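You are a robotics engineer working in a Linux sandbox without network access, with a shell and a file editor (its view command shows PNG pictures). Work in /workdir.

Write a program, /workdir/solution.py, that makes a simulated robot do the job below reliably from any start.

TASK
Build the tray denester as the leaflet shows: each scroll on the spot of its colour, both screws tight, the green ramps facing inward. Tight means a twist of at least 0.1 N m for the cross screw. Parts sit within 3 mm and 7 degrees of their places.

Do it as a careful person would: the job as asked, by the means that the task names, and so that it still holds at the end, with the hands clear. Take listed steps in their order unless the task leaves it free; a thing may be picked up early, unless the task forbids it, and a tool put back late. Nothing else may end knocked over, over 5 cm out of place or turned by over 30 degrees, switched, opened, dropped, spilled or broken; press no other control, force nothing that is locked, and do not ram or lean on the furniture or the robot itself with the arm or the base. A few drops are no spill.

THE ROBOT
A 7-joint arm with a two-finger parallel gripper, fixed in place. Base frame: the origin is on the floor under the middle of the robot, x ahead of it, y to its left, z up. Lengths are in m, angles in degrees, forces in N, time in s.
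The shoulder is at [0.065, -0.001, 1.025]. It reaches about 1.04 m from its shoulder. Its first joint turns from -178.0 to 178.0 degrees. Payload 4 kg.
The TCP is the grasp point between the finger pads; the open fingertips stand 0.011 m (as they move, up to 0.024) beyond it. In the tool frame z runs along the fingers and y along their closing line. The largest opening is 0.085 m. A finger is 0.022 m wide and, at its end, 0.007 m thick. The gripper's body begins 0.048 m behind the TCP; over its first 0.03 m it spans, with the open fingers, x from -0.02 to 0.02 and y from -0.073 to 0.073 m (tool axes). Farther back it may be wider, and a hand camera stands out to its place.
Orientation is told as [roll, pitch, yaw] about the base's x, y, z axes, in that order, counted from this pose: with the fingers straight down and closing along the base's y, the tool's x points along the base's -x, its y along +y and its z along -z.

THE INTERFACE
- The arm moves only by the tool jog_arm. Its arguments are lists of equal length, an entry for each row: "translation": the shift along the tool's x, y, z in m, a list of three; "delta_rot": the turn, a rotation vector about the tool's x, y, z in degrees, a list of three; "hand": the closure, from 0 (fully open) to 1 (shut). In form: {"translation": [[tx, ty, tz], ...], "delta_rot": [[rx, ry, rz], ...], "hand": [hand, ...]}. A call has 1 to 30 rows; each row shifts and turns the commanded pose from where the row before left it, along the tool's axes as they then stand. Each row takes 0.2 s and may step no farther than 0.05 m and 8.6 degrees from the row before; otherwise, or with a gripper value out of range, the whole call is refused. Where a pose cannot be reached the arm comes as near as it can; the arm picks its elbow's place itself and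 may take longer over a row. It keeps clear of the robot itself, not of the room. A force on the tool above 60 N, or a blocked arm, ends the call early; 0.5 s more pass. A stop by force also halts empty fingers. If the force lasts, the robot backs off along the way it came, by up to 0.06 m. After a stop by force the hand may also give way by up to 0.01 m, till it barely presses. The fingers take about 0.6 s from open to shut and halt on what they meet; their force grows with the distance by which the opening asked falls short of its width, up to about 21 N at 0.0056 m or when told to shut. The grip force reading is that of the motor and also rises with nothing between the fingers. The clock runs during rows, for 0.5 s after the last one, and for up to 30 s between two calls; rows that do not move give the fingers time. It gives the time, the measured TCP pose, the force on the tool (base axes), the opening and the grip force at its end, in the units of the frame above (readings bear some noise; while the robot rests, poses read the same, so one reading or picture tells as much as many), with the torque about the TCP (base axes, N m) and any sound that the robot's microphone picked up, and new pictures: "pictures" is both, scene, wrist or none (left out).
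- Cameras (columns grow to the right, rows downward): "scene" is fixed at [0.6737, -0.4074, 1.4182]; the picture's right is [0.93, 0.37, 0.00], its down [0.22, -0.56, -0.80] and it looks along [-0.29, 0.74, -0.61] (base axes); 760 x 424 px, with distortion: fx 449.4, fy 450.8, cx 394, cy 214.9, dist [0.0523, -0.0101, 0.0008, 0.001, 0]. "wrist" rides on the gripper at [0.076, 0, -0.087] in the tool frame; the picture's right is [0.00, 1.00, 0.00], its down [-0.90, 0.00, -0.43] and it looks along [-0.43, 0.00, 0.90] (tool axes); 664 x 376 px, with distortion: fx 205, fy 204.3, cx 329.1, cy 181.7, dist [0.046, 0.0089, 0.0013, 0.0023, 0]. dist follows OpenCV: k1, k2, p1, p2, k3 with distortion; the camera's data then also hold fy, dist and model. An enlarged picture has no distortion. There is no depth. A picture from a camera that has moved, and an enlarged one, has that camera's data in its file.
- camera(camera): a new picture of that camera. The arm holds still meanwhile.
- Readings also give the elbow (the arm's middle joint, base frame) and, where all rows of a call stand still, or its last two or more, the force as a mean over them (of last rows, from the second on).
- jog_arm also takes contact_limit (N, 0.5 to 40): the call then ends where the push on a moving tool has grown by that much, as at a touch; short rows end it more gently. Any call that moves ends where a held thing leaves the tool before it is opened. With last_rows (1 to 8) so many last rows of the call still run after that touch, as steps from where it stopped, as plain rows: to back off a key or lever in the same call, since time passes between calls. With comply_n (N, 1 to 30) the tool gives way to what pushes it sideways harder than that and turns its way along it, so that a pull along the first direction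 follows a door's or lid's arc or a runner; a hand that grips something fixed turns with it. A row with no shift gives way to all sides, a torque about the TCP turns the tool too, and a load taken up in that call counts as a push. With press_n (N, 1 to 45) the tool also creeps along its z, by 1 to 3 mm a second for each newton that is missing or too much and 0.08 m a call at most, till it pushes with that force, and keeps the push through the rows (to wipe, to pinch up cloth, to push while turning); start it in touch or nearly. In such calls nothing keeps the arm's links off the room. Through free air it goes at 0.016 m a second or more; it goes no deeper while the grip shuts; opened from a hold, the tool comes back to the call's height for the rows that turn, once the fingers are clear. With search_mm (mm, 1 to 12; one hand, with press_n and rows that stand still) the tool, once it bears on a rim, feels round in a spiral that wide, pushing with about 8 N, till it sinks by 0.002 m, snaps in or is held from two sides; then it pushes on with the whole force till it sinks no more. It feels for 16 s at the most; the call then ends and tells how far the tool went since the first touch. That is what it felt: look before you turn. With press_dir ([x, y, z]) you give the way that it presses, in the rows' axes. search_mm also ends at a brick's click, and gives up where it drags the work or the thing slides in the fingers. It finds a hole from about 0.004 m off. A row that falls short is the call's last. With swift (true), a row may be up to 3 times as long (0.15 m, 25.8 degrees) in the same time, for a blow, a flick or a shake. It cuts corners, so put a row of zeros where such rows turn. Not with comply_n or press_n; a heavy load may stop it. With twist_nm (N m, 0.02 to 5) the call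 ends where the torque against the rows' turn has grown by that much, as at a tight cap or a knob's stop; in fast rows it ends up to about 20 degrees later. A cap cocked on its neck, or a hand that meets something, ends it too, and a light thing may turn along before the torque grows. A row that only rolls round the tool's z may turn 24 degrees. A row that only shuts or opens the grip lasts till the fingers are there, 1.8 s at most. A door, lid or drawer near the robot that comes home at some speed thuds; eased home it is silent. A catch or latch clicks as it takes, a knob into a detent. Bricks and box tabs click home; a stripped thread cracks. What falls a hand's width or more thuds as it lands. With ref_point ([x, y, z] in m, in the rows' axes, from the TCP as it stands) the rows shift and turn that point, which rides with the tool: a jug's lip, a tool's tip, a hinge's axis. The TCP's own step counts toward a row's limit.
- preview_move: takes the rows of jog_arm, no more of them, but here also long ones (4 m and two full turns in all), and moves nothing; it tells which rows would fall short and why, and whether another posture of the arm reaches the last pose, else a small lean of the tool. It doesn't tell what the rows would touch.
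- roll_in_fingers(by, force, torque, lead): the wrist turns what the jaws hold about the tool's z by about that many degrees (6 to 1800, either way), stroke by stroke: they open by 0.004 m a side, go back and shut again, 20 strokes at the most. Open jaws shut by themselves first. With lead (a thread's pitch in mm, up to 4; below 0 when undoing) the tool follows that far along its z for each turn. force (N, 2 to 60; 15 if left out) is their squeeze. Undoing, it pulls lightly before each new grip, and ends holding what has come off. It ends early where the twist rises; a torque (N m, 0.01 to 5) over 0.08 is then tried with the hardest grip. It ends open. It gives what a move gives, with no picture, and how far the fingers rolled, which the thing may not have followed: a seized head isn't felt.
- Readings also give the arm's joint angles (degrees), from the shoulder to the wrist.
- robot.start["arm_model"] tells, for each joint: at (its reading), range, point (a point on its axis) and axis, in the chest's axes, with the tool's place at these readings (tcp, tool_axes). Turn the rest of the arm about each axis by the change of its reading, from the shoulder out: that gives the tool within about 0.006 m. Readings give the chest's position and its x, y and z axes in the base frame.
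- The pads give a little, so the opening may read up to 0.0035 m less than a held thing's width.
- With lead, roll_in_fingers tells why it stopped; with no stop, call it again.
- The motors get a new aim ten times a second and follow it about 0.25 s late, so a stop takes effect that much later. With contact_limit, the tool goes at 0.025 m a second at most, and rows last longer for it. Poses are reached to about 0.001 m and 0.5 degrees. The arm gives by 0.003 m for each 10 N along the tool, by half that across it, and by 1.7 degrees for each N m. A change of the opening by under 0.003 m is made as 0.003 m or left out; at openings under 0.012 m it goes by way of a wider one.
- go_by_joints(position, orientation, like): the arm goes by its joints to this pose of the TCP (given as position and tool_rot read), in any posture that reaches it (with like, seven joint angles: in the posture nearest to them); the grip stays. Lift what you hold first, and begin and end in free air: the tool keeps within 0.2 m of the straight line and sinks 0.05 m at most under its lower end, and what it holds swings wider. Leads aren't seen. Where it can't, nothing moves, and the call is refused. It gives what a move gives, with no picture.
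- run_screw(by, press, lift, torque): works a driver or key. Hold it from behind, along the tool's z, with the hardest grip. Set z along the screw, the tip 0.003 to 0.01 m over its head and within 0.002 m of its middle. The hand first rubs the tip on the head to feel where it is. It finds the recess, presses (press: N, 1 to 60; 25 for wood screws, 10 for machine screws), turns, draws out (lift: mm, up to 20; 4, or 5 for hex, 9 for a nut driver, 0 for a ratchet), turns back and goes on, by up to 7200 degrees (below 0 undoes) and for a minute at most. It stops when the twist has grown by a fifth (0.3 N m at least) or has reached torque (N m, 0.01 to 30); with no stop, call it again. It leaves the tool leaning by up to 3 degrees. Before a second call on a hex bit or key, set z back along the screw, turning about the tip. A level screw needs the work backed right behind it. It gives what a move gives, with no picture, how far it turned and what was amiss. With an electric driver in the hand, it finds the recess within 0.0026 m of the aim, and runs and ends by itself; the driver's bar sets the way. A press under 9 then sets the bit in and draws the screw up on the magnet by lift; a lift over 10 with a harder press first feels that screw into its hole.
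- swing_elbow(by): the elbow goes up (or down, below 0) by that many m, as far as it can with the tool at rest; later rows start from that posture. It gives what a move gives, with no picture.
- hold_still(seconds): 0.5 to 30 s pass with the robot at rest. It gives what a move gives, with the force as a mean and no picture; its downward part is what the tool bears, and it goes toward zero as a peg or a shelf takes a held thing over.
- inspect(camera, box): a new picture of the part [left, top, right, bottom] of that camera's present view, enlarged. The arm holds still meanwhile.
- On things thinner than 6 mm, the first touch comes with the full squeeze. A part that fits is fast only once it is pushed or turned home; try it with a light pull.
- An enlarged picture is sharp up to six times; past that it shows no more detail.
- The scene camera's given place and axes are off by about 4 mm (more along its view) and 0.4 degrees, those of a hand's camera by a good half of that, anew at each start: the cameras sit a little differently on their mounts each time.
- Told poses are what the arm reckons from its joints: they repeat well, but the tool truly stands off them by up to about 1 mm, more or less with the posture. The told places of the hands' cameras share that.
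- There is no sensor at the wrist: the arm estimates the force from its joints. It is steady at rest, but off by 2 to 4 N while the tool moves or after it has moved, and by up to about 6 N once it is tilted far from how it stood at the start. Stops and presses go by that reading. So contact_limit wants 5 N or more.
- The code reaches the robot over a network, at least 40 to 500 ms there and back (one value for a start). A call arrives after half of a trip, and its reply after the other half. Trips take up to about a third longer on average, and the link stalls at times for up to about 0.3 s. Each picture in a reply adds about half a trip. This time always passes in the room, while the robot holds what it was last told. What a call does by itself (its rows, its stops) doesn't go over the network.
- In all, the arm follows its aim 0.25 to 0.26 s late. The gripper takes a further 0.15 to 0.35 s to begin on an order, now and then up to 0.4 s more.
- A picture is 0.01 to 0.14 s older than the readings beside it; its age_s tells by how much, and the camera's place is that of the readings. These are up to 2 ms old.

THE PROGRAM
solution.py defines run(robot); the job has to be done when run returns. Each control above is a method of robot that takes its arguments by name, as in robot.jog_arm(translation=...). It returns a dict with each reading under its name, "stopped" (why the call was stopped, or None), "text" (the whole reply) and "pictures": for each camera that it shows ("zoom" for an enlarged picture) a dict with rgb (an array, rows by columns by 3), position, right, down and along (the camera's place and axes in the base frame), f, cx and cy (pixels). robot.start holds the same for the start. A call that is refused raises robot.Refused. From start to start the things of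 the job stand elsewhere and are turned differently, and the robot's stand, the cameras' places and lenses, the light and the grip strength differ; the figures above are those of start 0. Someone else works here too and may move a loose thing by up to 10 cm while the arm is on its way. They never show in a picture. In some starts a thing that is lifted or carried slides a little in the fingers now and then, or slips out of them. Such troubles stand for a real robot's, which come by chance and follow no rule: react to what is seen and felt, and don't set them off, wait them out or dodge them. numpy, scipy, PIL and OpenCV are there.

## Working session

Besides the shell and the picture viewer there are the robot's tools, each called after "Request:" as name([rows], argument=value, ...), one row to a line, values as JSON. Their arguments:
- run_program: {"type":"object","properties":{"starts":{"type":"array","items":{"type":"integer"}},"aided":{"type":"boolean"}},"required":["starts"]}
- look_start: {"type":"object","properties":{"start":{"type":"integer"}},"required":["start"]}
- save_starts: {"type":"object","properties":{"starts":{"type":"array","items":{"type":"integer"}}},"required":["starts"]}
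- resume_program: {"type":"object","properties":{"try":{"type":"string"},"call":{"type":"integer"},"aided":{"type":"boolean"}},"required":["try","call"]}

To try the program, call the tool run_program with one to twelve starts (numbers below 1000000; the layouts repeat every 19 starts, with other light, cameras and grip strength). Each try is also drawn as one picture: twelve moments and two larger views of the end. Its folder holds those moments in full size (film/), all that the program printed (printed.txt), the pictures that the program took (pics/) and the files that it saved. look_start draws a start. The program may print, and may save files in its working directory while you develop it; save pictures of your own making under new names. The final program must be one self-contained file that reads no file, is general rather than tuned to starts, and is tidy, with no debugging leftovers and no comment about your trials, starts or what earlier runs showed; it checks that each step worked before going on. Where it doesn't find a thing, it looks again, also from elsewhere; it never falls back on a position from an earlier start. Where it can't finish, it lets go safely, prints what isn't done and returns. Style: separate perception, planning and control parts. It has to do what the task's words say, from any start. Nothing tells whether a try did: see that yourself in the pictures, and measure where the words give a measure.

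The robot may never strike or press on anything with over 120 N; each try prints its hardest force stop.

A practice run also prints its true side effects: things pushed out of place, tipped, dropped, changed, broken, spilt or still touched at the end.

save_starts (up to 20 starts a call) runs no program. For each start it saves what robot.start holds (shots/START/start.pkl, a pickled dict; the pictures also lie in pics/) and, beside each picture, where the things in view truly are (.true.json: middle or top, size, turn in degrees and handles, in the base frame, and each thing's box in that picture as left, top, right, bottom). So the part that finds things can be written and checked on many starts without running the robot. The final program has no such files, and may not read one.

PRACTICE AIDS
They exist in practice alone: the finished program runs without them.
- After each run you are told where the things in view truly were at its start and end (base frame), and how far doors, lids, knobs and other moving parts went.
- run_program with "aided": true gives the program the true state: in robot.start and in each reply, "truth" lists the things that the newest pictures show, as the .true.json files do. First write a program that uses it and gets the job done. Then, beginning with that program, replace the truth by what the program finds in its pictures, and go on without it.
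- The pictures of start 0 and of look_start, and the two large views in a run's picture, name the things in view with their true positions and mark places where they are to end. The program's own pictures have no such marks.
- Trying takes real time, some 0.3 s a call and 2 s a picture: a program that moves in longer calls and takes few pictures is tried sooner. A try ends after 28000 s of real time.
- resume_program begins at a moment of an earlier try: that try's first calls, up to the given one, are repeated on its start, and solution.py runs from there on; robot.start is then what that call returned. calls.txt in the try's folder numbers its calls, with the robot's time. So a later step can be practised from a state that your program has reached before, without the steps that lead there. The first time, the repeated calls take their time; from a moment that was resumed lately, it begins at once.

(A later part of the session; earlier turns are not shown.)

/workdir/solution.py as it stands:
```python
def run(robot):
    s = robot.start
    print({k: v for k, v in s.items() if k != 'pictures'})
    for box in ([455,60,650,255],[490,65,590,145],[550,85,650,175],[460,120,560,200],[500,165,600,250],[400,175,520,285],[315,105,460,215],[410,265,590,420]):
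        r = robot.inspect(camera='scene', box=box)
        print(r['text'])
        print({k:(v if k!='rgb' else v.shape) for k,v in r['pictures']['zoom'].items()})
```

View /tmp/m0.png

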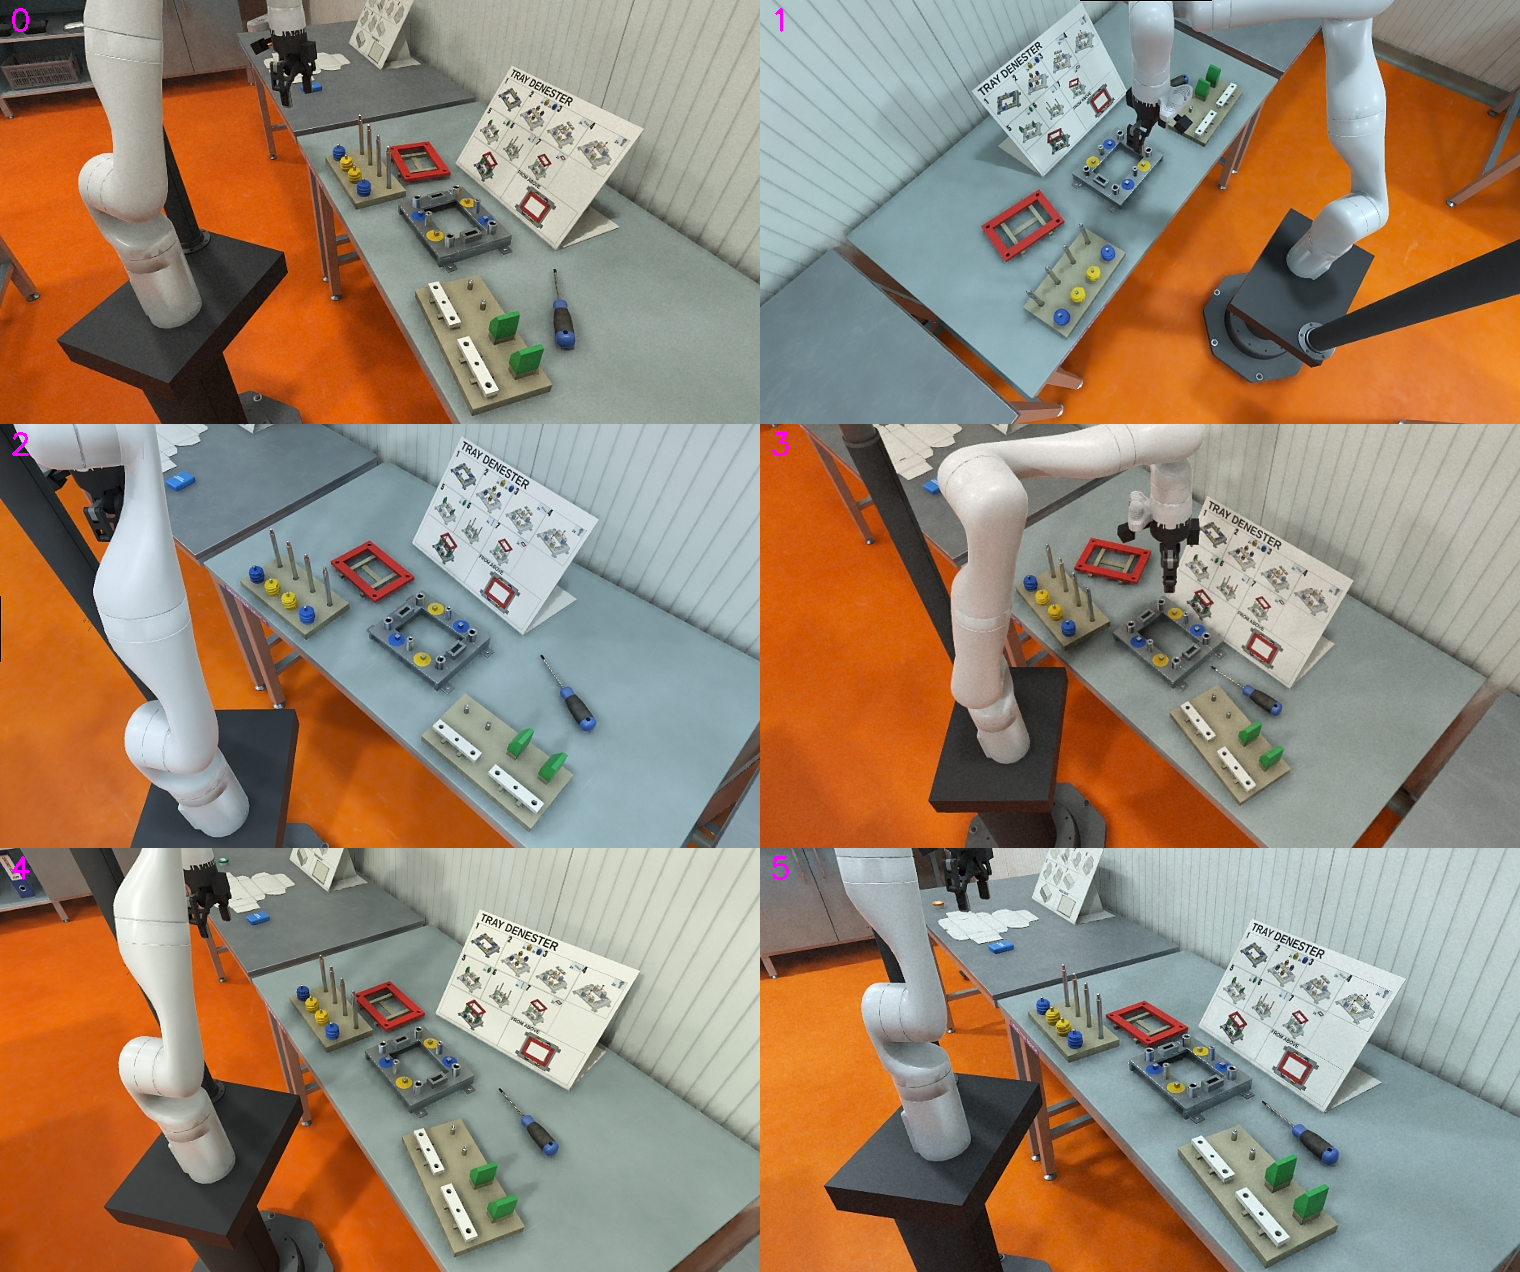

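View /tmp/m1.png

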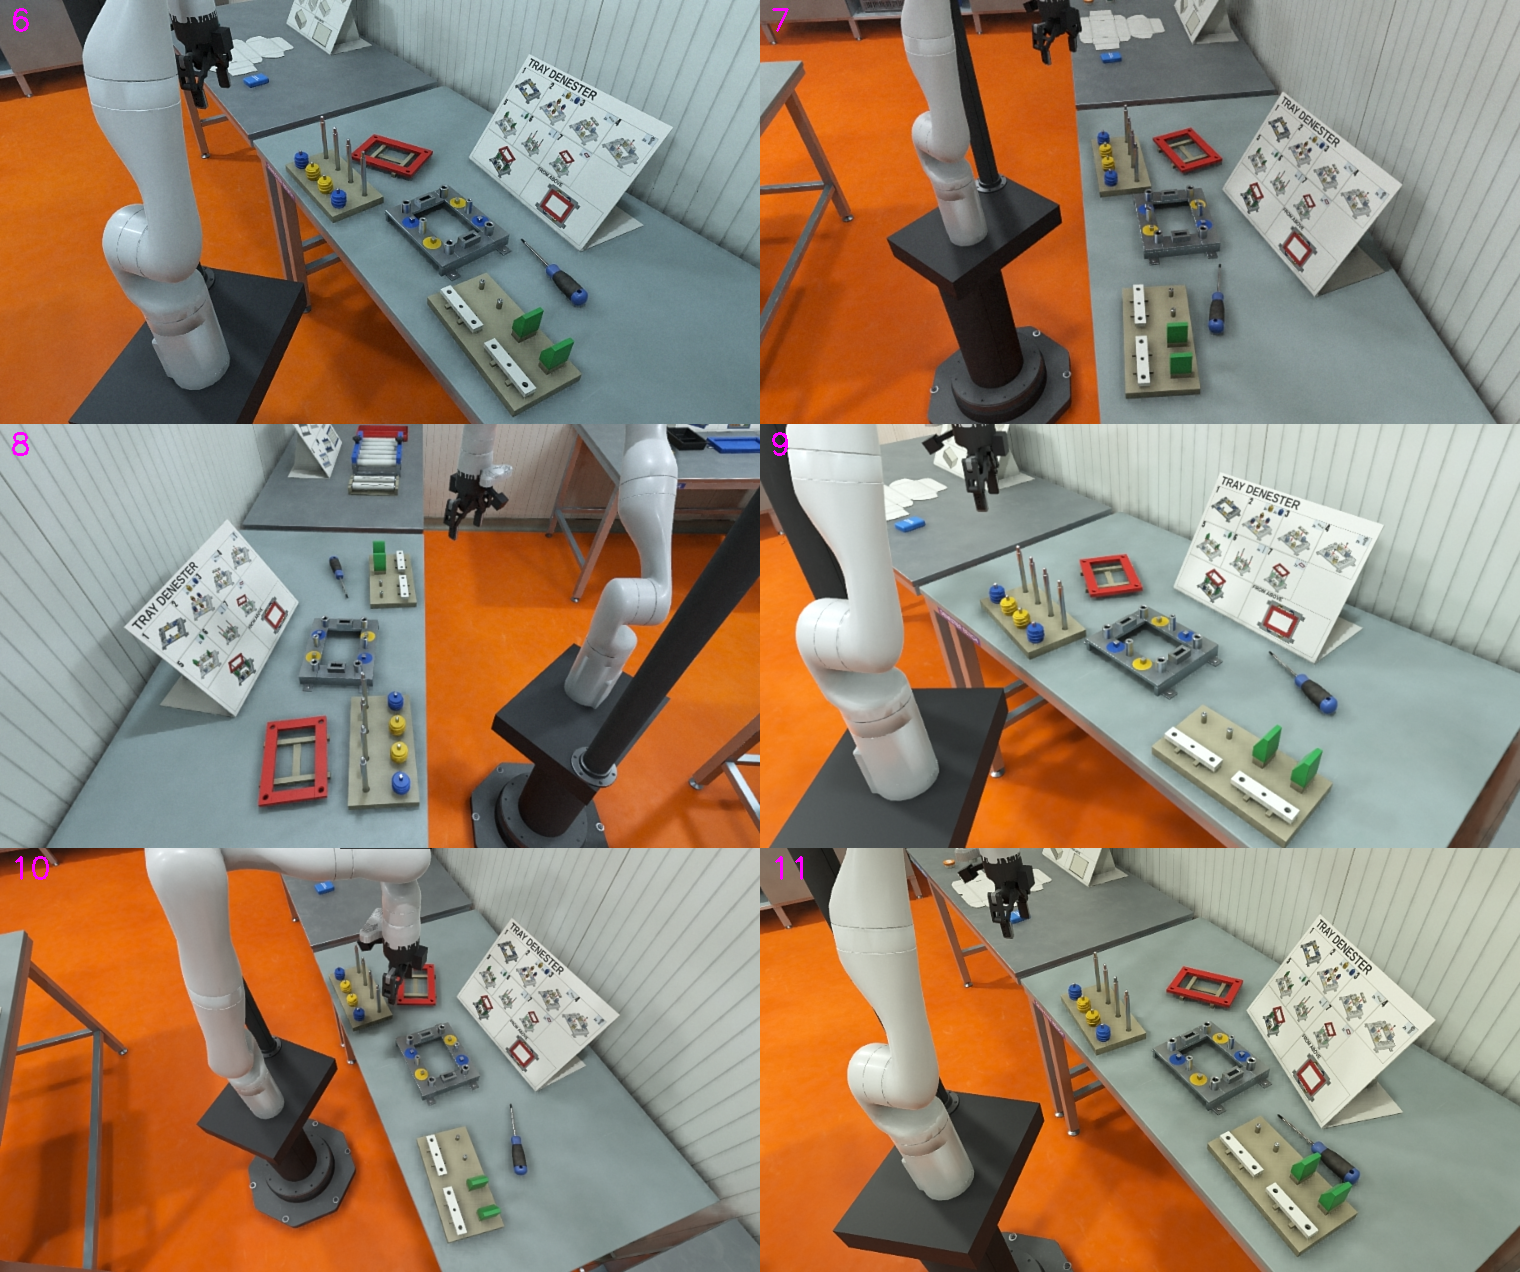

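View /tmp/m2.png

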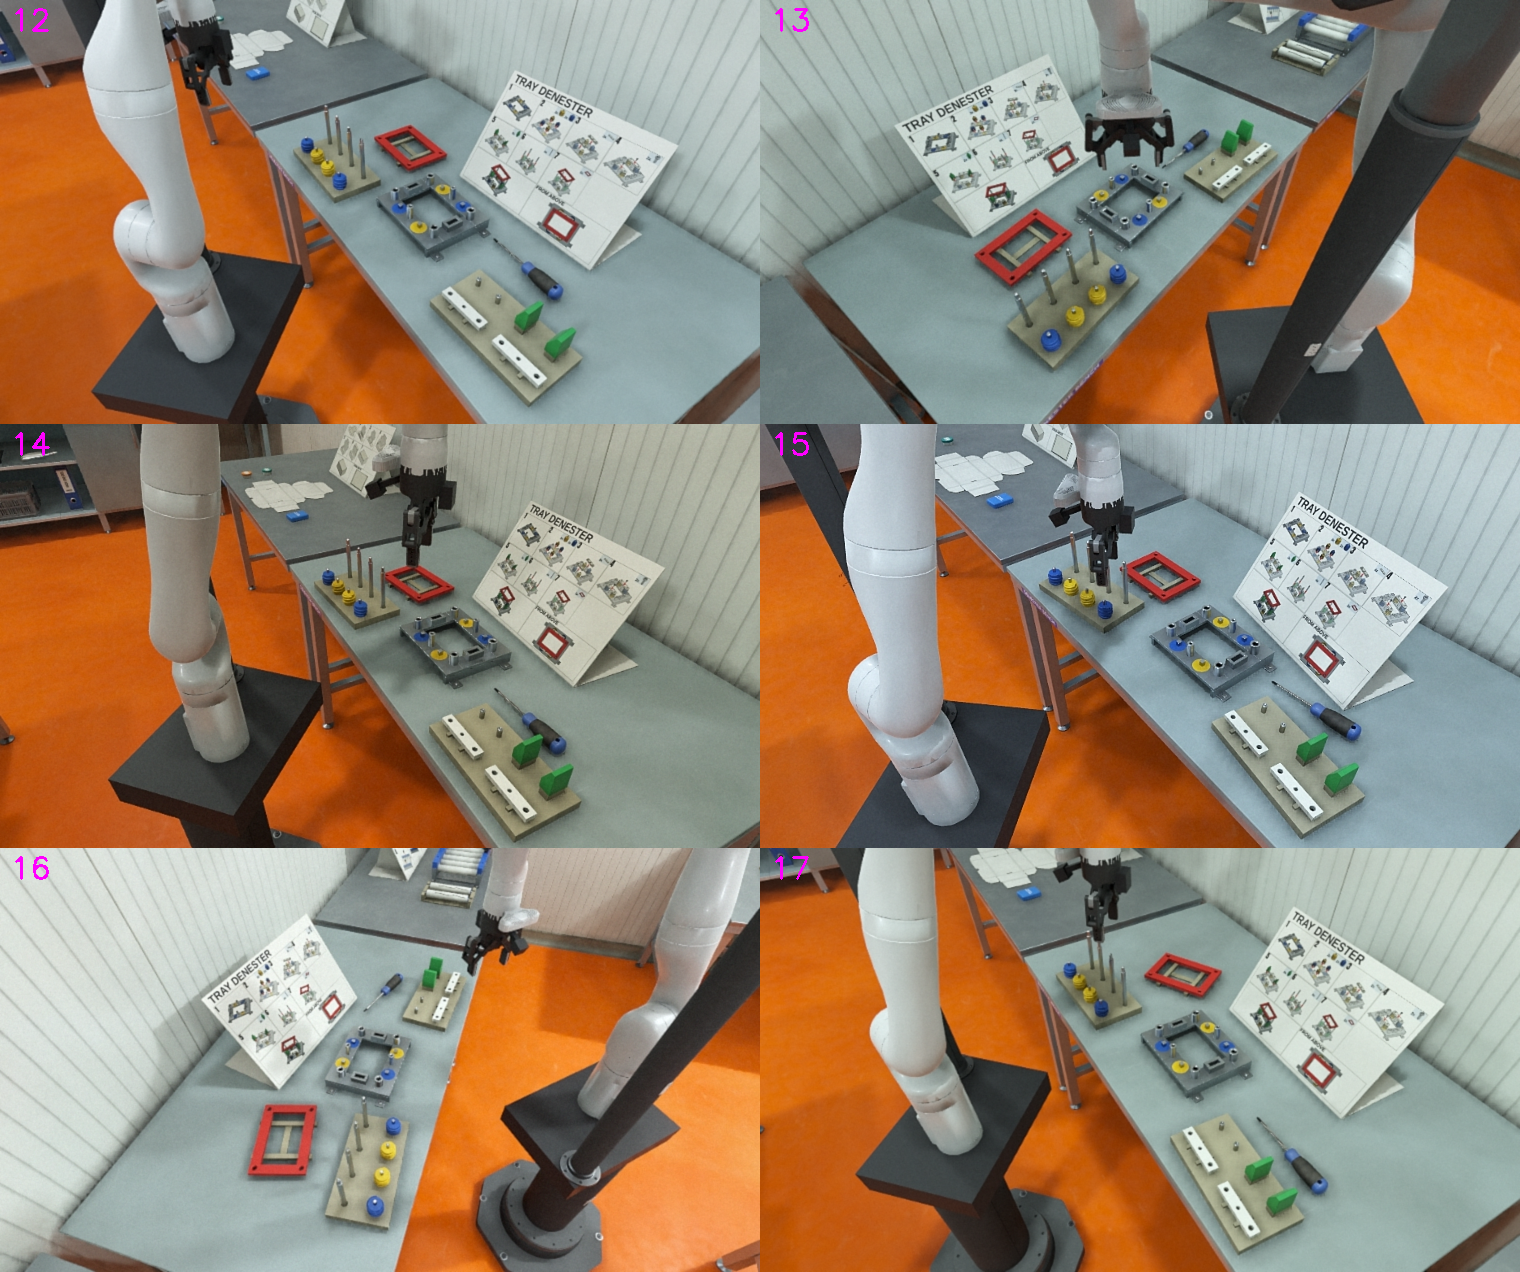

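```bash
cd /workdir; cat > /tmp/tr.py <<'EOF'
import pickle, numpy as np, json
for s in range(19):
    T=json.load(open(f'shots/{s}/pics/000_scene.true.json'))['things']
    print('---',s)
    print('; '.join(f"{t['name'].replace(' ','_')} {t['centre']} {t['yaw']:.0f}" for t in T if t['name'] in('top frame','parts board','cross screw') or t['name'] not in ('blue scroll','yellow scroll','guide rod','bearing bar','end guide')))
    if s==0: known={t['name']:t['size'] for t in T}
    for t in T:
        if known.get(t['name'])!=t['size']: print('   SIZE',t['name'],t['size'])
EOF
python3 /tmp/tr.py
```

```text
--- 0
top_frame [0.32, 0.682, 0.757] -53; cross_screw [0.581, 0.238, 0.771] -51; cross_screw [0.616, 0.196, 0.771] -51; parts_board [0.202, 0.561, 0.75] -45
--- 1
top_frame [0.753, 0.371, 0.757] -105; cross_screw [0.591, -0.19, 0.771] -87; cross_screw [0.594, -0.245, 0.771] -87; parts_board [0.527, 0.405, 0.75] -86
--- 2
top_frame [0.317, 0.626, 0.757] -50; cross_screw [0.523, 0.195, 0.771] -44; cross_screw [0.562, 0.157, 0.771] -44; parts_board [0.122, 0.546, 0.75] -44
--- 3
top_frame [0.265, 0.581, 0.757] -17; cross_screw [0.527, 0.11, 0.771] -56; cross_screw [0.557, 0.064, 0.771] -56; leaflet [0.63, 0.367, 0.873] -44
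   SIZE leaflet [0.42, 0.193, 0.265]
--- 4
top_frame [0.286, 0.59, 0.757] -44; cross_screw [0.534, 0.177, 0.771] -57; cross_screw [0.564, 0.131, 0.771] -57; parts_board [0.134, 0.513, 0.75] -45
--- 5
top_frame [0.352, 0.501, 0.757] -41; cross_screw [0.601, 0.092, 0.771] -52; cross_screw [0.635, 0.049, 0.771] -52; parts_board [0.164, 0.446, 0.75] -47
--- 6
top_frame [0.237, 0.701, 0.757] -17; cross_screw [0.514, 0.262, 0.771] -50; cross_screw [0.549, 0.22, 0.771] -50; parts_board [0.118, 0.549, 0.75] -44
--- 7
top_frame [0.299, 0.615, 0.757] -27; cross_screw [0.63, 0.076, 0.771] -50; parts_board [0.182, 0.445, 0.75] -44
--- 8
top_frame [0.377, 0.627, 0.757] -35; cross_screw [0.653, 0.143, 0.771] -39; cross_screw [0.695, 0.108, 0.771] -39; parts_board [0.708, 0.053, 0.758] -39
   SIZE parts board [0.26, 0.14, 0.037]
--- 9
top_frame [0.347, 0.642, 0.757] -76; cross_screw [0.549, 0.101, 0.771] -43; cross_screw [0.589, 0.063, 0.771] -43; parts_board [0.176, 0.451, 0.75] -53
--- 10
top_frame [0.283, 0.596, 0.757] -68
--- 11
top_frame [0.484, 0.714, 0.757] -14; cross_screw [0.643, 0.204, 0.771] -49; cross_screw [0.68, 0.163, 0.771] -49; parts_board [0.222, 0.536, 0.75] -52
--- 12
top_frame [0.317, 0.706, 0.757] -46; cross_screw [0.55, 0.223, 0.771] -42; cross_screw [0.591, 0.187, 0.771] -42; parts_board [0.129, 0.575, 0.75] -45
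--- 13
top_frame [0.375, 0.627, 0.757] -44; parts_board [0.208, 0.5, 0.75] -44; hoop_rest [0.375, 0.627, 0.746] -44
   SIZE hoop rest [0.102, 0.144, 0.012]
--- 14
top_frame [0.258, 0.702, 0.757] -38; cross_screw [0.525, 0.198, 0.771] -45; cross_screw [0.564, 0.159, 0.771] -45; cross_screwdriver [0.61, 0.237, 0.755] 134
   SIZE cross screwdriver [0.204, 0.034, 0.031]
--- 15
top_frame [0.338, 0.704, 0.757] -43; cross_screw [0.604, 0.256, 0.771] -53; cross_screw [0.637, 0.212, 0.771] -53; parts_board [0.169, 0.6, 0.75] -36
--- 16
top_frame [0.331, 0.761, 0.757] -28; cross_screw [0.564, 0.258, 0.771] -49; cross_screw [0.601, 0.216, 0.771] -49; parts_board [0.604, 0.16, 0.758] -49
   SIZE parts board [0.26, 0.14, 0.037]
--- 17
top_frame [0.397, 0.665, 0.757] -15; cross_screw [0.592, 0.146, 0.771] -49; cross_screw [0.628, 0.104, 0.771] -49; parts_board [0.179, 0.526, 0.75] -44
--- 18
top_frame [0.335, 0.728, 0.757] -56; parts_board [0.184, 0.581, 0.75] -51
```

```bash
mkdir -p /workdir/dev; cd /workdir; cat > dev/lib0.py <<'EOF'
import numpy as np, pickle
from scipy.spatial.transform import Rotation as Rot
R0=np.diag([-1.,1.,-1.])
def rpy(r): return Rot.from_euler('xyz',r,degrees=True).as_matrix()@R0
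def down(yaw,tilt=0): return rpy([0,0,yaw])@Rot.from_euler('y',tilt,degrees=True).as_matrix()
class Arm:
    def __init__(s,robot):
        s.r=robot; s.last=robot.start; s.hand=1-min(1,robot.start['gripper_width']/0.085); s.log=[]
    @property
    def p(s): return np.array(s.last['position'])
    @property
    def R(s): return rpy(s.last['tool_rot'])
    def rows(s,p,R,step=0.04,ang=8):
        p0,Rs=s.p,s.R
        rv=Rot.from_matrix(Rs.T@R).as_rotvec()
        n=max(1,int(np.ceil(max(np.linalg.norm(p-p0)/step,np.degrees(np.linalg.norm(rv))/ang))))
        T=[];D=[]
        for i in range(n):
            Ri=Rs@Rot.from_rotvec(rv*i/n).as_matrix()
            T.append((Ri.T@(p-p0)/n).tolist()); D.append(np.degrees(rv/n).tolist())
        return T,D
    def go(s,p,R=None,step=0.04,settle=1,**kw):
        p=np.array(p,float)
        if R is None: R=s.R
        T,D=s.rows(p,R,step)
        T+=[[0,0,0]]*settle; D+=[[0,0,0]]*settle
        for i in range(0,len(T),30):
            s.last=s.r.jog_arm(translation=T[i:i+30],delta_rot=D[i:i+30],hand=[s.hand]*len(T[i:i+30]),**kw)
        print('go',np.round(p,4),'err',np.round((s.p-p)*1000,1),'rot',np.round(np.degrees(Rot.from_matrix(s.R@R.T).as_rotvec()),2),'F',s.last['force'],'T',s.last['wrist_torque'],s.last['stopped'],s.last['joint angles'],'t',s.last['time'])
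        return s.last
    def grip(s,w,n=1):
        s.hand=float(np.clip(1-w/0.085,0,1))
        s.last=s.r.jog_arm(translation=[[0,0,0]]*n,delta_rot=[[0,0,0]]*n,hand=[s.hand]*n)
        print('grip',w,s.last['gripper_width'],s.last['gripper_force'],s.last['force'],s.last['position'],s.last['stopped'])
    def pic(s,name,cam='wrist',box=None):
        r=s.r.camera(camera=cam) if box is None else s.r.inspect(camera=cam,box=[float(b) for b in box])
        pic=list(r['pictures'].values())[0]
        s.log.append(dict(name=name,pic=pic,pose=(s.p,s.R),q=s.last['joint angles'],truth=r.get('truth'),keys=list(r.keys())))
        return pic
    def zoom(s,name,P,k,cam='wrist'):
        if cam=='wrist':
            R=s.R; c=s.p+R@np.array([0.076,0,-0.087]); A=R@np.array([[0,1,0],[-0.9027,0,-0.4304],[-0.4304,0,0.9027]]).T
            f,cx,cy,W,H=205,329.1,181.7,664,376
        else:
            q=s.r.start['pictures'].get('scene') or s.scene
            c=q['position'];A=np.array([q['right'],q['down'],q['along']]).T; f,cx,cy,W,H=q['f'],q['cx'],q['cy'],760,424
        x=A.T@(np.array(P)-c); u=cx+f*x[0]/x[2]; v=cy+f*x[1]/x[2]
        w,h=W/k/2,H/k/2
        u=np.clip(u,w,W-w); v=np.clip(v,h,H-h)
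        return s.pic(name,cam,[u-w,v-h,u+w,v+h])
    def save(s,fn='log.pkl'): pickle.dump(s.log,open(fn,'wb'))
EOF
python3 - <<'EOF'
import json,numpy as np
c=json.load(open('/workdir/runs/002_start0/pics/006_zoom.json'))
print(c)
def bp(u,v,z):
    d=np.array(c['right'])*(u-c['cx'])/c['f']+np.array(c['down'])*(v-c['cy'])/c['f']+np.array(c['along'])
    p=np.array(c['position']); return p+d*(z-p[2])/d[2]
for z in (0.76,0.77):
  P=[bp(*q,z) for q in [(227,157),(285,232),(408,104),(478,174)]]
  print(np.round(P,4),np.mean(P,0))
print(bp(346,352,0.745),bp(556,286,0.745))
EOF
```

```text
{'position': [0.6737, -0.4074, 1.4182], 'right': [0.9307, 0.3658, 0.0], 'down': [0.2218, -0.5644, -0.7952], 'along': [-0.2909, 0.7401, -0.6064], 'f': 1729.8, 'cx': 127.0, 'cy': 152.9, 'age_s': 0.09}
[[0.4177 0.4149 0.76  ]
 [0.4733 0.3583 0.76  ]
 [0.5091 0.5118 0.76  ]
 [0.5676 0.4552 0.76  ]] [0.49192147 0.43503946 0.76      ]
[[0.4216 0.4024 0.77  ]
 [0.4763 0.3466 0.77  ]
 [0.5116 0.4978 0.77  ]
 [0.5692 0.4421 0.77  ]] [0.49468322 0.42224032 0.77      ]
[0.53138708 0.28848847 0.745     ] [0.63032357 0.38661291 0.745     ]
```

```bash
cd /workdir; cat dev/lib0.py > solution.py; cat >> solution.py <<'EOF'
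def run(robot):
    a=Arm(robot)
    def look(name,C,yaw,dist,tilt,ks=(1,),pts=()):
        R=down(yaw,tilt)
        al=R@np.array([-0.4304,0,0.9027])
        off=R@np.array([-0.9027,0,-0.4304])
        cam=np.array(C)-al*dist+off*0.15*dist
        p=cam-R@np.array([0.076,0,-0.087])
        a.go([*a.p[:2],max(a.p[2],1.0)],settle=0)
        a.go([*p[:2],max(p[2],1.0)],R,settle=0)
        a.go(p,R,settle=2)
        for k in ks:
            if k==1: a.pic(name)
            else: a.zoom(name,C,k)
        for P,k in pts: a.zoom(name,P,k)
    B=np.array([0.495,0.42,0.775])
    u=np.array([.707,-.707,0]);n=np.array([.707,.707,0])
    q=[(B+u*i*.055+n*j*.06,5) for i in(-1,1) for j in(-1,1)]
    look('base',B,-45,0.27,0,(1,2.5),q)
    look('base',B,-45,0.27,25,(1,2.5),q)
    look('base',B,-225,0.27,0,(1,2.5),q)
    look('base',B,-135,0.30,0,(1,2.5),q)
    look('A',[0.2,0.56,0.79],-45,0.30,0,(1,2.5),[([0.248,0.467,0.79],6),([0.297,0.517,0.87],6)])
    look('A',[0.2,0.56,0.79],45,0.30,0,(1,2.5),[([0.248,0.467,0.79],6),([0.201,0.513,0.79],6),([0.297,0.517,0.87],6)])
    look('F',[0.32,0.682,0.76],-53,0.30,15,(1,2.5))
    look('F',[0.32,0.682,0.76],-143,0.30,15,(1,2.5))
    q=[([0.547,0.17,0.772],5),([0.6,0.217,0.772],6),([0.68,0.114,0.795],5)]
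    look('B',[0.62,0.14,0.77],-51,0.27,0,(1,2.5),q)
    look('B',[0.62,0.14,0.77],-141,0.27,0,(1,2.5),q)
    look('B',[0.62,0.14,0.77],-231,0.27,0,(1,2.5),q)
    a.save()
EOF
```

```text
(no output)
```

Request:
run_program(starts=[0], aided=true)

```text
start 0: the program ran to its end; ended at 98 s after 85 calls; force stops 0; side effects: none; picture: runs/003_start0/film.png
truly, at the start (base frame, m): blue scroll middle [0.107, 0.606, 0.784], turned -45.0 degrees; blue scroll middle [0.248, 0.467, 0.784], turned -45.0 degrees; yellow scroll middle [0.154, 0.56, 0.784], turned -45.0 degrees; yellow scroll middle [0.201, 0.513, 0.784], turned -45.0 degrees; guide rod middle [0.156, 0.656, 0.813], turned -45.0 degrees; guide rod middle [0.203, 0.61, 0.813], turned -45.0 degrees; guide rod middle [0.25, 0.563, 0.813], turned -45.0 degrees; guide rod middle [0.297, 0.517, 0.813], turned -45.0 degrees; bearing bar middle [0.547, 0.17, 0.772], turned -51.0 degrees; end guide middle [0.66, 0.141, 0.795], turned -51.0 degrees; bearing bar middle [0.634, 0.063, 0.772], turned -51.0 degrees; end guide middle [0.704, 0.087, 0.795], turned -51.0 degrees; top frame middle [0.32, 0.682, 0.757], turned -53.0 degrees; cross screw middle [0.581, 0.238, 0.771], turned -51.0 degrees; cross screw middle [0.616, 0.196, 0.771], turned -51.0 degrees; parts board middle [0.202, 0.561, 0.75], turned -45.0 degrees
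truly, at the end (base frame, m): blue scroll middle [0.107, 0.606, 0.784], turned -45.0 degrees; blue scroll middle [0.248, 0.467, 0.784], turned -45.0 degrees; yellow scroll middle [0.154, 0.56, 0.784], turned -45.0 degrees; yellow scroll middle [0.201, 0.513, 0.784], turned -45.0 degrees; guide rod middle [0.156, 0.656, 0.813], turned -45.0 degrees; guide rod middle [0.203, 0.61, 0.813], turned -45.0 degrees; guide rod middle [0.25, 0.563, 0.813], turned -45.0 degrees; guide rod middle [0.297, 0.517, 0.813], turned -45.0 degrees; bearing bar middle [0.547, 0.17, 0.772], turned -51.0 degrees; end guide middle [0.66, 0.141, 0.795], turned -51.0 degrees; bearing bar middle [0.634, 0.063, 0.772], turned -51.0 degrees; end guide middle [0.704, 0.087, 0.795], turned -51.0 degrees; top frame middle [0.32, 0.682, 0.757], turned -53.0 degrees; cross screw middle [0.581, 0.238, 0.771], turned -51.0 degrees; cross screw middle [0.616, 0.196, 0.771], turned -51.0 degrees; parts board middle [0.617, 0.139, 0.758], turned -51.0 degrees
.7
go [0.1914 0.5513 1.    ] err [-0.3 -0.4 -0.1] rot [0. 0. 0.] F [1.4, 2.8, 1.2] T [-0.41, 0.13, -0.21] None [70.9, 38.3, -11.9, 61.1, 7.7, 81.5, 143.5] t 56.5
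go [0.3444 0.6496 1.    ] err [ 0.7 -1.8  0.1] rot [-0.12  0.15 -0.55] F [1.4, 0.1, 1.7] T [-0.34, -0.08, 0.04] None [60.3, 60.1, 1.0, 18.0, -14.8, 95.8, 64.3] t 59.9
go [0.3444 0.6496 0.9595] err [-0.7  1.  -0.1] rot [-0.  -0.   0.1] F [1.1, 0.3, 1.3] T [-0.18, 0.04, 0.0] None [60.5, 58.9, 0.6, 28.1, -14.3, 87.1, 66.9] t 61.6
go [0.3437 0.6506 1.    ] err [ 0.4 -0.1 -0.8] rot [-0.06  0.08  0.03] F [1.1, 0.7, 1.0] T [-0.26, 0.01, 0.01] None [60.4, 61.0, 0.5, 16.3, -14.3, 96.6, 64.5] t 64.0
go [0.2876 0.6576 1.    ] err [-0.2  0.5  0.9] rot [ 0.26 -0.18  0.23] F [0.3, 0.8, 1.4] T [-0.17, -0.01, -0.21] None [83.8, 49.3, 26.6, 43.0, -12.5, 77.4, -29.6] t 67.3
go [0.2876 0.6576 0.9595] err [-0.3 -0.6 -0.6] rot [-0.   0.  -0.1] F [1.1, 0.1, 2.1] T [-0.09, 0.05, -0.03] None [84.5, 50.1, 26.0, 49.2, -12.4, 70.9, -29.7] t 69.0
go [0.2873 0.657  1.    ] err [0.9 0.2 0. ] rot [ 0.14 -0.02  0.03] F [0.3, 0.4, 0.1] T [-0.06, 0.05, -0.12] None [83.4, 49.4, 25.9, 42.8, -11.9, 77.6, -30.0] t 71.3
go [0.6177 0.1428 1.    ] err [-0.2 -0.1  2.2] rot [-0.06  0.08  0.1 ] F [0.1, 1.1, 0.9] T [-0.26, -0.09, 0.02] None [17.1, 38.8, 6.1, 58.6, -3.8, 82.8, 117.2] t 75.3
go [0.6177 0.1428 0.9442] err [-0.  -0.4  0. ] rot [-0.36 -0.03 -0.1 ] F [2.0, 0.8, 1.8] T [-0.21, 0.24, -0.06] None [17.9, 40.7, 7.1, 66.0, -4.5, 73.6, 117.7] t 77.0
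go [0.6177 0.1424 1.    ] err [-0.2 -0.2 -0.2] rot [ 0.06 -0.08  0.  ] F [0.6, 0.8, 0.2] T [-0.05, 0.03, -0.09] None [17.5, 38.8, 6.7, 59.2, -3.9, 82.2, 117.1] t 81.0
go [0.6228 0.1423 1.    ] err [-0.1  0.8 -0.4] rot [ 0.08  0.06 -0.1 ] F [0.2, 0.4, 1.8] T [-0.26, -0.14, -0.11] None [25.9, 40.7, 26.0, 58.2, -16.8, 84.4, 35.1] t 84.2
go [0.6228 0.1423 0.9442] err [-0.  -0.3  0.5] rot [0.08 0.06 0.1 ] F [0.3, 0.2, 1.3] T [-0.03, -0.05, -0.08] None [26.9, 42.7, 26.8, 65.2, -18.5, 76.1, 37.1] t 85.9
go [0.6228 0.142  1.    ] err [ 0.  -0.2  0.1] rot [-0.08 -0.06 -0.1 ] F [0.4, 1.4, 0.5] T [-0.37, 0.0, -0.13] None [26.1, 40.7, 26.8, 58.3, -17.2, 84.4, 35.6] t 89.8
go [0.6223 0.1372 1.    ] err [-0.2  0.4 -0.6] rot [ 0.05 -0.22  0.1 ] F [0.6, -0.1, 1.8] T [0.04, 0.06, -0.14] None [33.7, 43.5, 45.8, 59.7, -29.6, 87.1, -46.3] t 93.2
go [0.6223 0.1372 0.9442] err [-0.4 -0.5  0.3] rot [-0.13  0.16  0.1 ] F [0.7, 1.0, 0.6] T [-0.18, 0.05, -0.01] None [34.9, 46.1, 46.0, 66.2, -31.6, 79.9, -43.9] t 94.9
```

```bash
cd /workdir; ls runs/003_start0; head -20 runs/003_start0/printed.txt; cat > dev/mont.py <<'EOF'
import sys,glob,cv2,numpy as np
# usage: mont.py dir cols idx...
d=sys.argv[1]; cols=int(sys.argv[2]); ims=[]
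for i in sys.argv[3:]:
    f=sorted(glob.glob(f'{d}/pics/{int(i):03d}_*.png'))[-1]
    im=cv2.imread(f); im=cv2.copyMakeBorder(im,0,max(0,376-im.shape[0]),0,max(0,664-im.shape[1]),0)
    if im.shape[1]>664: im=cv2.resize(im,(664,376),interpolation=cv2.INTER_AREA)
    cv2.putText(im,i,(5,20),0,0.7,(255,0,255),2); ims.append(im[:376,:664])
while len(ims)%cols: ims.append(ims[0]*0)
cv2.imwrite('/tmp/m.png',np.vstack([np.hstack(ims[i:i+cols]) for i in range(0,len(ims),cols)]))
EOF
ls runs/003_start0/pics | grep png | tr '\n' ' '; python3 dev/mont.py runs/003_start0 2 1 2 3 4 7 8
```

```text
calls.txt
film
film.png
log.pkl
pics
printed.txt
solution.py
go [0.1004 0.449  1.0108] err [-0.1 -0.1  0. ] rot [0. 0. 0.] F [-0.1, 0.0, 0.0] T [0.0, 0.0, 0.0] None [82.1, 21.2, -3.8, 86.8, 1.4, 72.0, 94.0] t 0.9
go [0.4924 0.4226 1.    ] err [-0.6  1.1  0.9] rot [-0.07 -0.07  0.1 ] F [-1.1, 1.2, 0.7] T [-0.25, -0.31, -0.13] None [48.8, 43.7, 11.0, 49.9, -7.5, 86.9, 94.8] t 4.6
go [0.4924 0.4226 0.9492] err [-0.  -1.3 -1.1] rot [-0.07 -0.07  0.1 ] F [0.2, 2.0, 1.0] T [-0.44, -0.04, -0.08] None [48.7, 44.8, 10.2, 57.6, -7.2, 78.2, 95.2] t 7.0
go [0.4924 0.4213 1.    ] err [ 0.8  0.4 -0.3] rot [0. 0. 0.] F [1.2, -0.6, 0.0] T [-0.08, 0.1, -0.05] None [48.1, 43.6, 9.7, 50.3, -6.6, 86.5, 94.5] t 11.5
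go [0.5447 0.3703 1.    ] err [-1.2  0.4  0. ] rot [0.35 0.35 0.  ] F [-0.7, 0.9, 1.4] T [-0.44, -0.24, 0.0] None [26.1, 50.8, 1.9, 41.2, -25.5, 96.7, 109.2] t 13.2
go [0.5447 0.3703 0.9344] err [ 0.6 -0.8 -0.5] rot [-0.27 -0.01 -0.02] F [-0.1, 1.9, 0.9] T [-0.4, -0.13, 0.22] None [26.1, 52.5, 1.4, 49.6, -24.4, 87.3, 113.0] t 14.8
go [0.5453 0.3695 1.    ] err [ 0.3 -0.3  0.6] rot [ 0.06 -0.2  -0.08] F [-1.5, 0.9, -0.3] T [-0.34, -0.27, -0.15] None [25.8, 50.7, 0.7, 41.1, -23.9, 96.4, 108.6] t 19.2
go [0.4976 0.4174 1.    ] err [ 0.5  0.3 -0.1] rot [-0.07  0.07 -0.2 ] F [0.6, 0.4, 1.5] T [-0.28, -0.13, -0.02] None [60.5, 47.7, 45.3, 50.6, -31.7, 91.5, -72.3] t 24.7
go [0.4976 0.4174 0.9492] err [-0.9  0.4 -0.4] rot [ 0.   -0.14  0.1 ] F [-0.2, -0.3, 1.1] T [0.05, -0.13, -0.03] None [62.6, 49.3, 46.0, 58.5, -33.3, 83.7, -69.5] t 26.4
go [0.4967 0.4178 1.    ] err [ 0.5 -0.9  0.6] rot [ 0.07 -0.07  0.  ] F [0.8, 1.1, 1.1] T [-0.13, -0.06, 0.0] None [61.0, 47.4, 46.0, 51.4, -31.9, 91.1, -71.7] t 30.9
go [0.5038 0.4288 1.    ] err [-0.   0.8 -0.8] rot [-0.21  0.07  0.3 ] F [-0.6, 1.0, 2.4] T [-0.05, -0.24, 0.02] None [54.0, 47.3, 28.2, 45.7, -20.2, 90.7, 11.0] t 34.1
go [0.5038 0.4288 0.9782] err [-0.6  0.2  0. ] rot [ 0.28  0.28 -0.4 ] F [-0.3, -0.3, 2.2] T [-0.13, -0.13, 0.01] None [54.4, 47.3, 27.8, 49.8, -20.4, 86.7, 11.2] t 35.6
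go [0.5032 0.429  1.    ] err [ 0.2 -0.7  0.1] rot [0. 0. 0.] F [0.4, 1.2, 2.7] T [-0.22, 0.06, -0.13] None [53.7, 46.8, 27.7, 46.4, -20.2, 90.2, 10.5] t 40.1
go [0.1912 0.5688 1.    ] err [-0.2 -0.4 -1.3] rot [-0.28 -0.42  0.2 ] F [0.7, 0.2, 1.5] T [-0.1, 0.06, -0.03] None [80.7, 40.2, 7.9, 56.9, -4.6, 83.3, 61.1] t 43.3
go [0.1912 0.5688 0.9932] err [-0.3  0.3 -0.2] rot [0.07 0.35 0.  ] F [1.1, 1.5, 2.8] T [-0.19, 0.07, 0.14] None [80.2, 40.2, 7.6, 57.8, -5.3, 82.2, 61.4] t 44.8
go [0.1909 0.5691 1.    ] err [-0.2 -0.4  0.3] rot [0. 0. 0.] F [0.4, 1.3, 1.2] T [-0.34, -0.04, -0.07] None [80.1, 40.0, 7.5, 56.8, -5.2, 83.4, 61.3] t 48.0
go [0.1912 0.5512 1.    ] err [ 0.5  0.8 -0.1] rot [0.28 0.   0.2 ] F [0.0, 0.1, 1.6] T [-0.08, 0.02, 0.14] None [70.7, 38.1, -11.9, 61.4, 7.4, 80.9, 143.9] t 51.3
go [0.1912 0.5512 0.9932] err [ 0.2  0.1 -0.2] rot [-0.21 -0.21 -0.  ] F [0.2, 0.6, 2.0] T [-0.23, -0.1, -0.11] None [70.9, 38.5, -11.7, 61.8, 7.7, 80.5, 143.5] t 52.7
go [0.1914 0.5513 1.    ] err [-0.3 -0.4 -0.1] rot [0. 0. 0.] F [1.4, 2.8, 1.2] T [-0.41, 0.13, -0.21] None [70.9, 38.3, -11.9, 61.1, 7.7, 81.5, 143.5] t 56.5
go [0.3444 0.6496 1.    ] err [ 0.7 -1.8  0.1] rot [-0.12  0.15 -0.55] F [1.4, 0.1, 1.7] T [-0.34, -0.08, 0.04] None [60.3, 60.1, 1.0, 18.0, -14.8, 95.8, 64.3] t 59.9
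000_scene.png 000_wrist.png 005_wrist.png 006_zoom.png 007_zoom.png 008_zoom.png 009_zoom.png 010_zoom.png 015_wrist.png 016_zoom.png 017_zoom.png 018_zoom.png 019_zoom.png 020_zoom.png 026_wrist.png 027_zoom.png 028_zoom.png 029_zoom.png 030_zoom.png 031_zoom.png 036_wrist.png 038_zoom.png 039_zoom.png 040_zoom.png 041_zoom.png 042_zoom.png 047_wrist.png 048_zoom.png 049_zoom.png 050_zoom.png 055_wrist.png 056_zoom.png 057_zoom.png 058_zoom.png 059_zoom.png 065_wrist.png 066_zoom.png 071_wrist.png 072_zoom.png 077_wrist.png 078_zoom.png 079_zoom.png 080_zoom.png 081_zoom.png 086_wrist.png 088_zoom.png 089_zoom.png 090_zoom.png 091_zoom.png 096_wrist.png 097_zoom.png 098_zoom.png 099_zoom.png 100_zoom.png Traceback (most recent call last):
  File "/workdir/dev/mont.py", line 5, in <module>
    f=sorted(glob.glob(f'{d}/pics/{int(i):03d}_*.png'))[-1]
      ~~~~~~~~~~~~~~~~~~~~~~~~~~~~~~~~~~~~~~~~~~~~~~~~~^^^^
IndexError: list index out of range
```

View /tmp/m.png

```text
The path /tmp/m.png does not exist. Please provide a valid path.
```

```bash
cd /workdir; python3 dev/mont.py runs/003_start0 2 5 6 7 8 15 16
```

```text
(no output)
```

View /tmp/m.png

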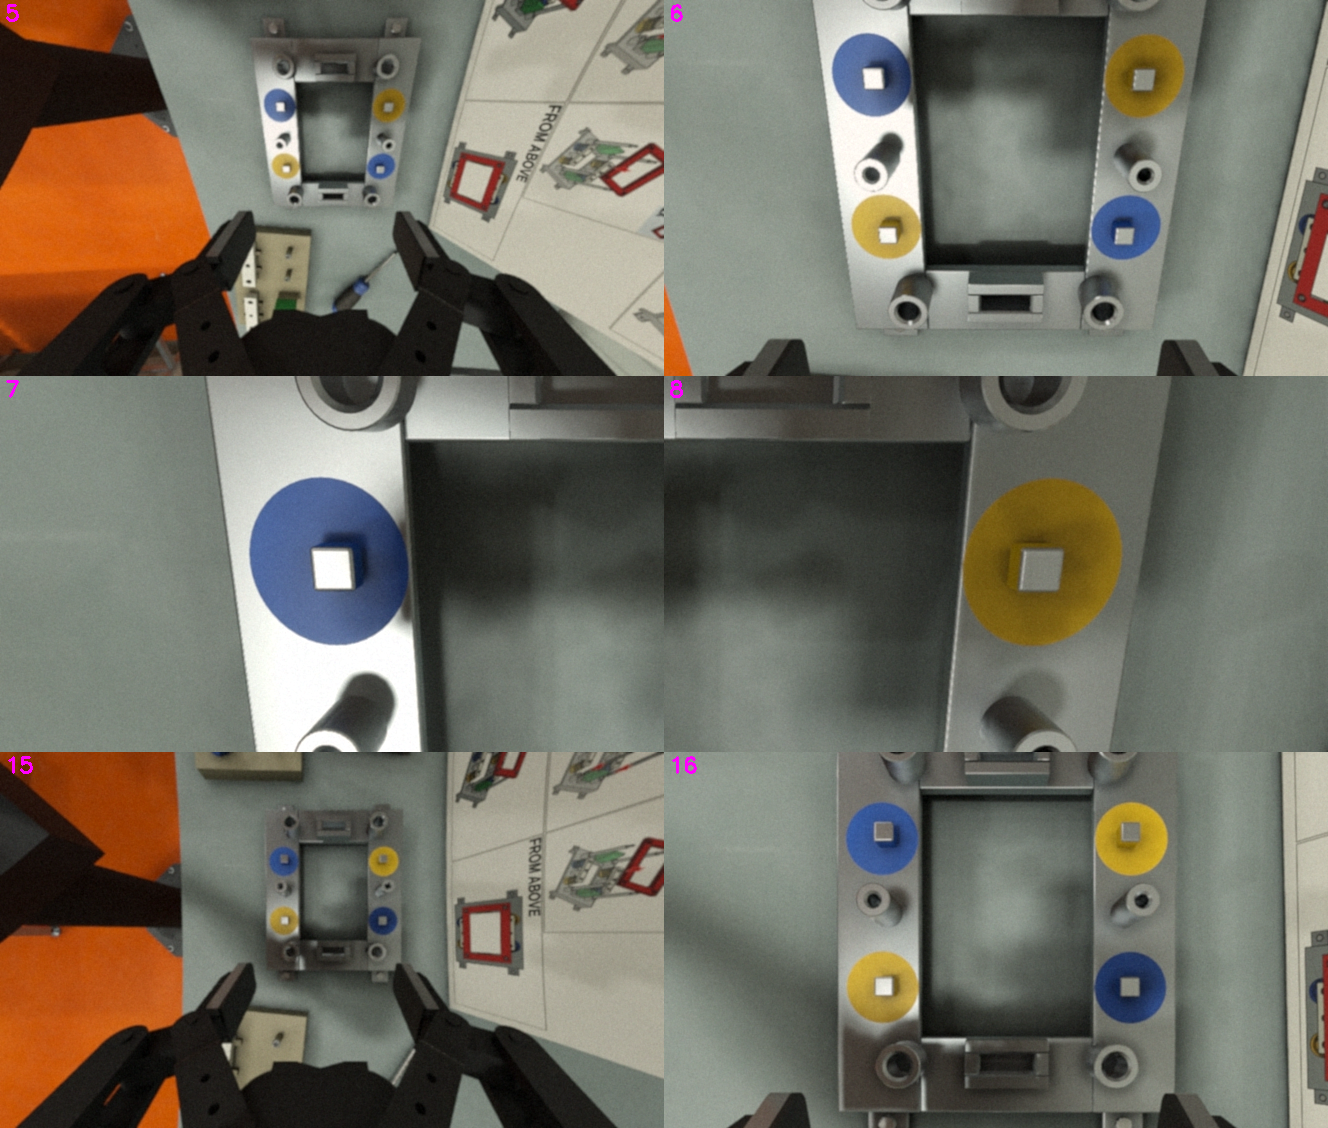

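```bash
cd /workdir; python3 dev/mont.py runs/003_start0 2 47 48 49 56 57 59 66 72; cp /tmp/m.png /tmp/m1.png;  python3 dev/mont.py runs/003_start0 2 78 79 80 81 88 90 91 100
```

```text
(no output)
```

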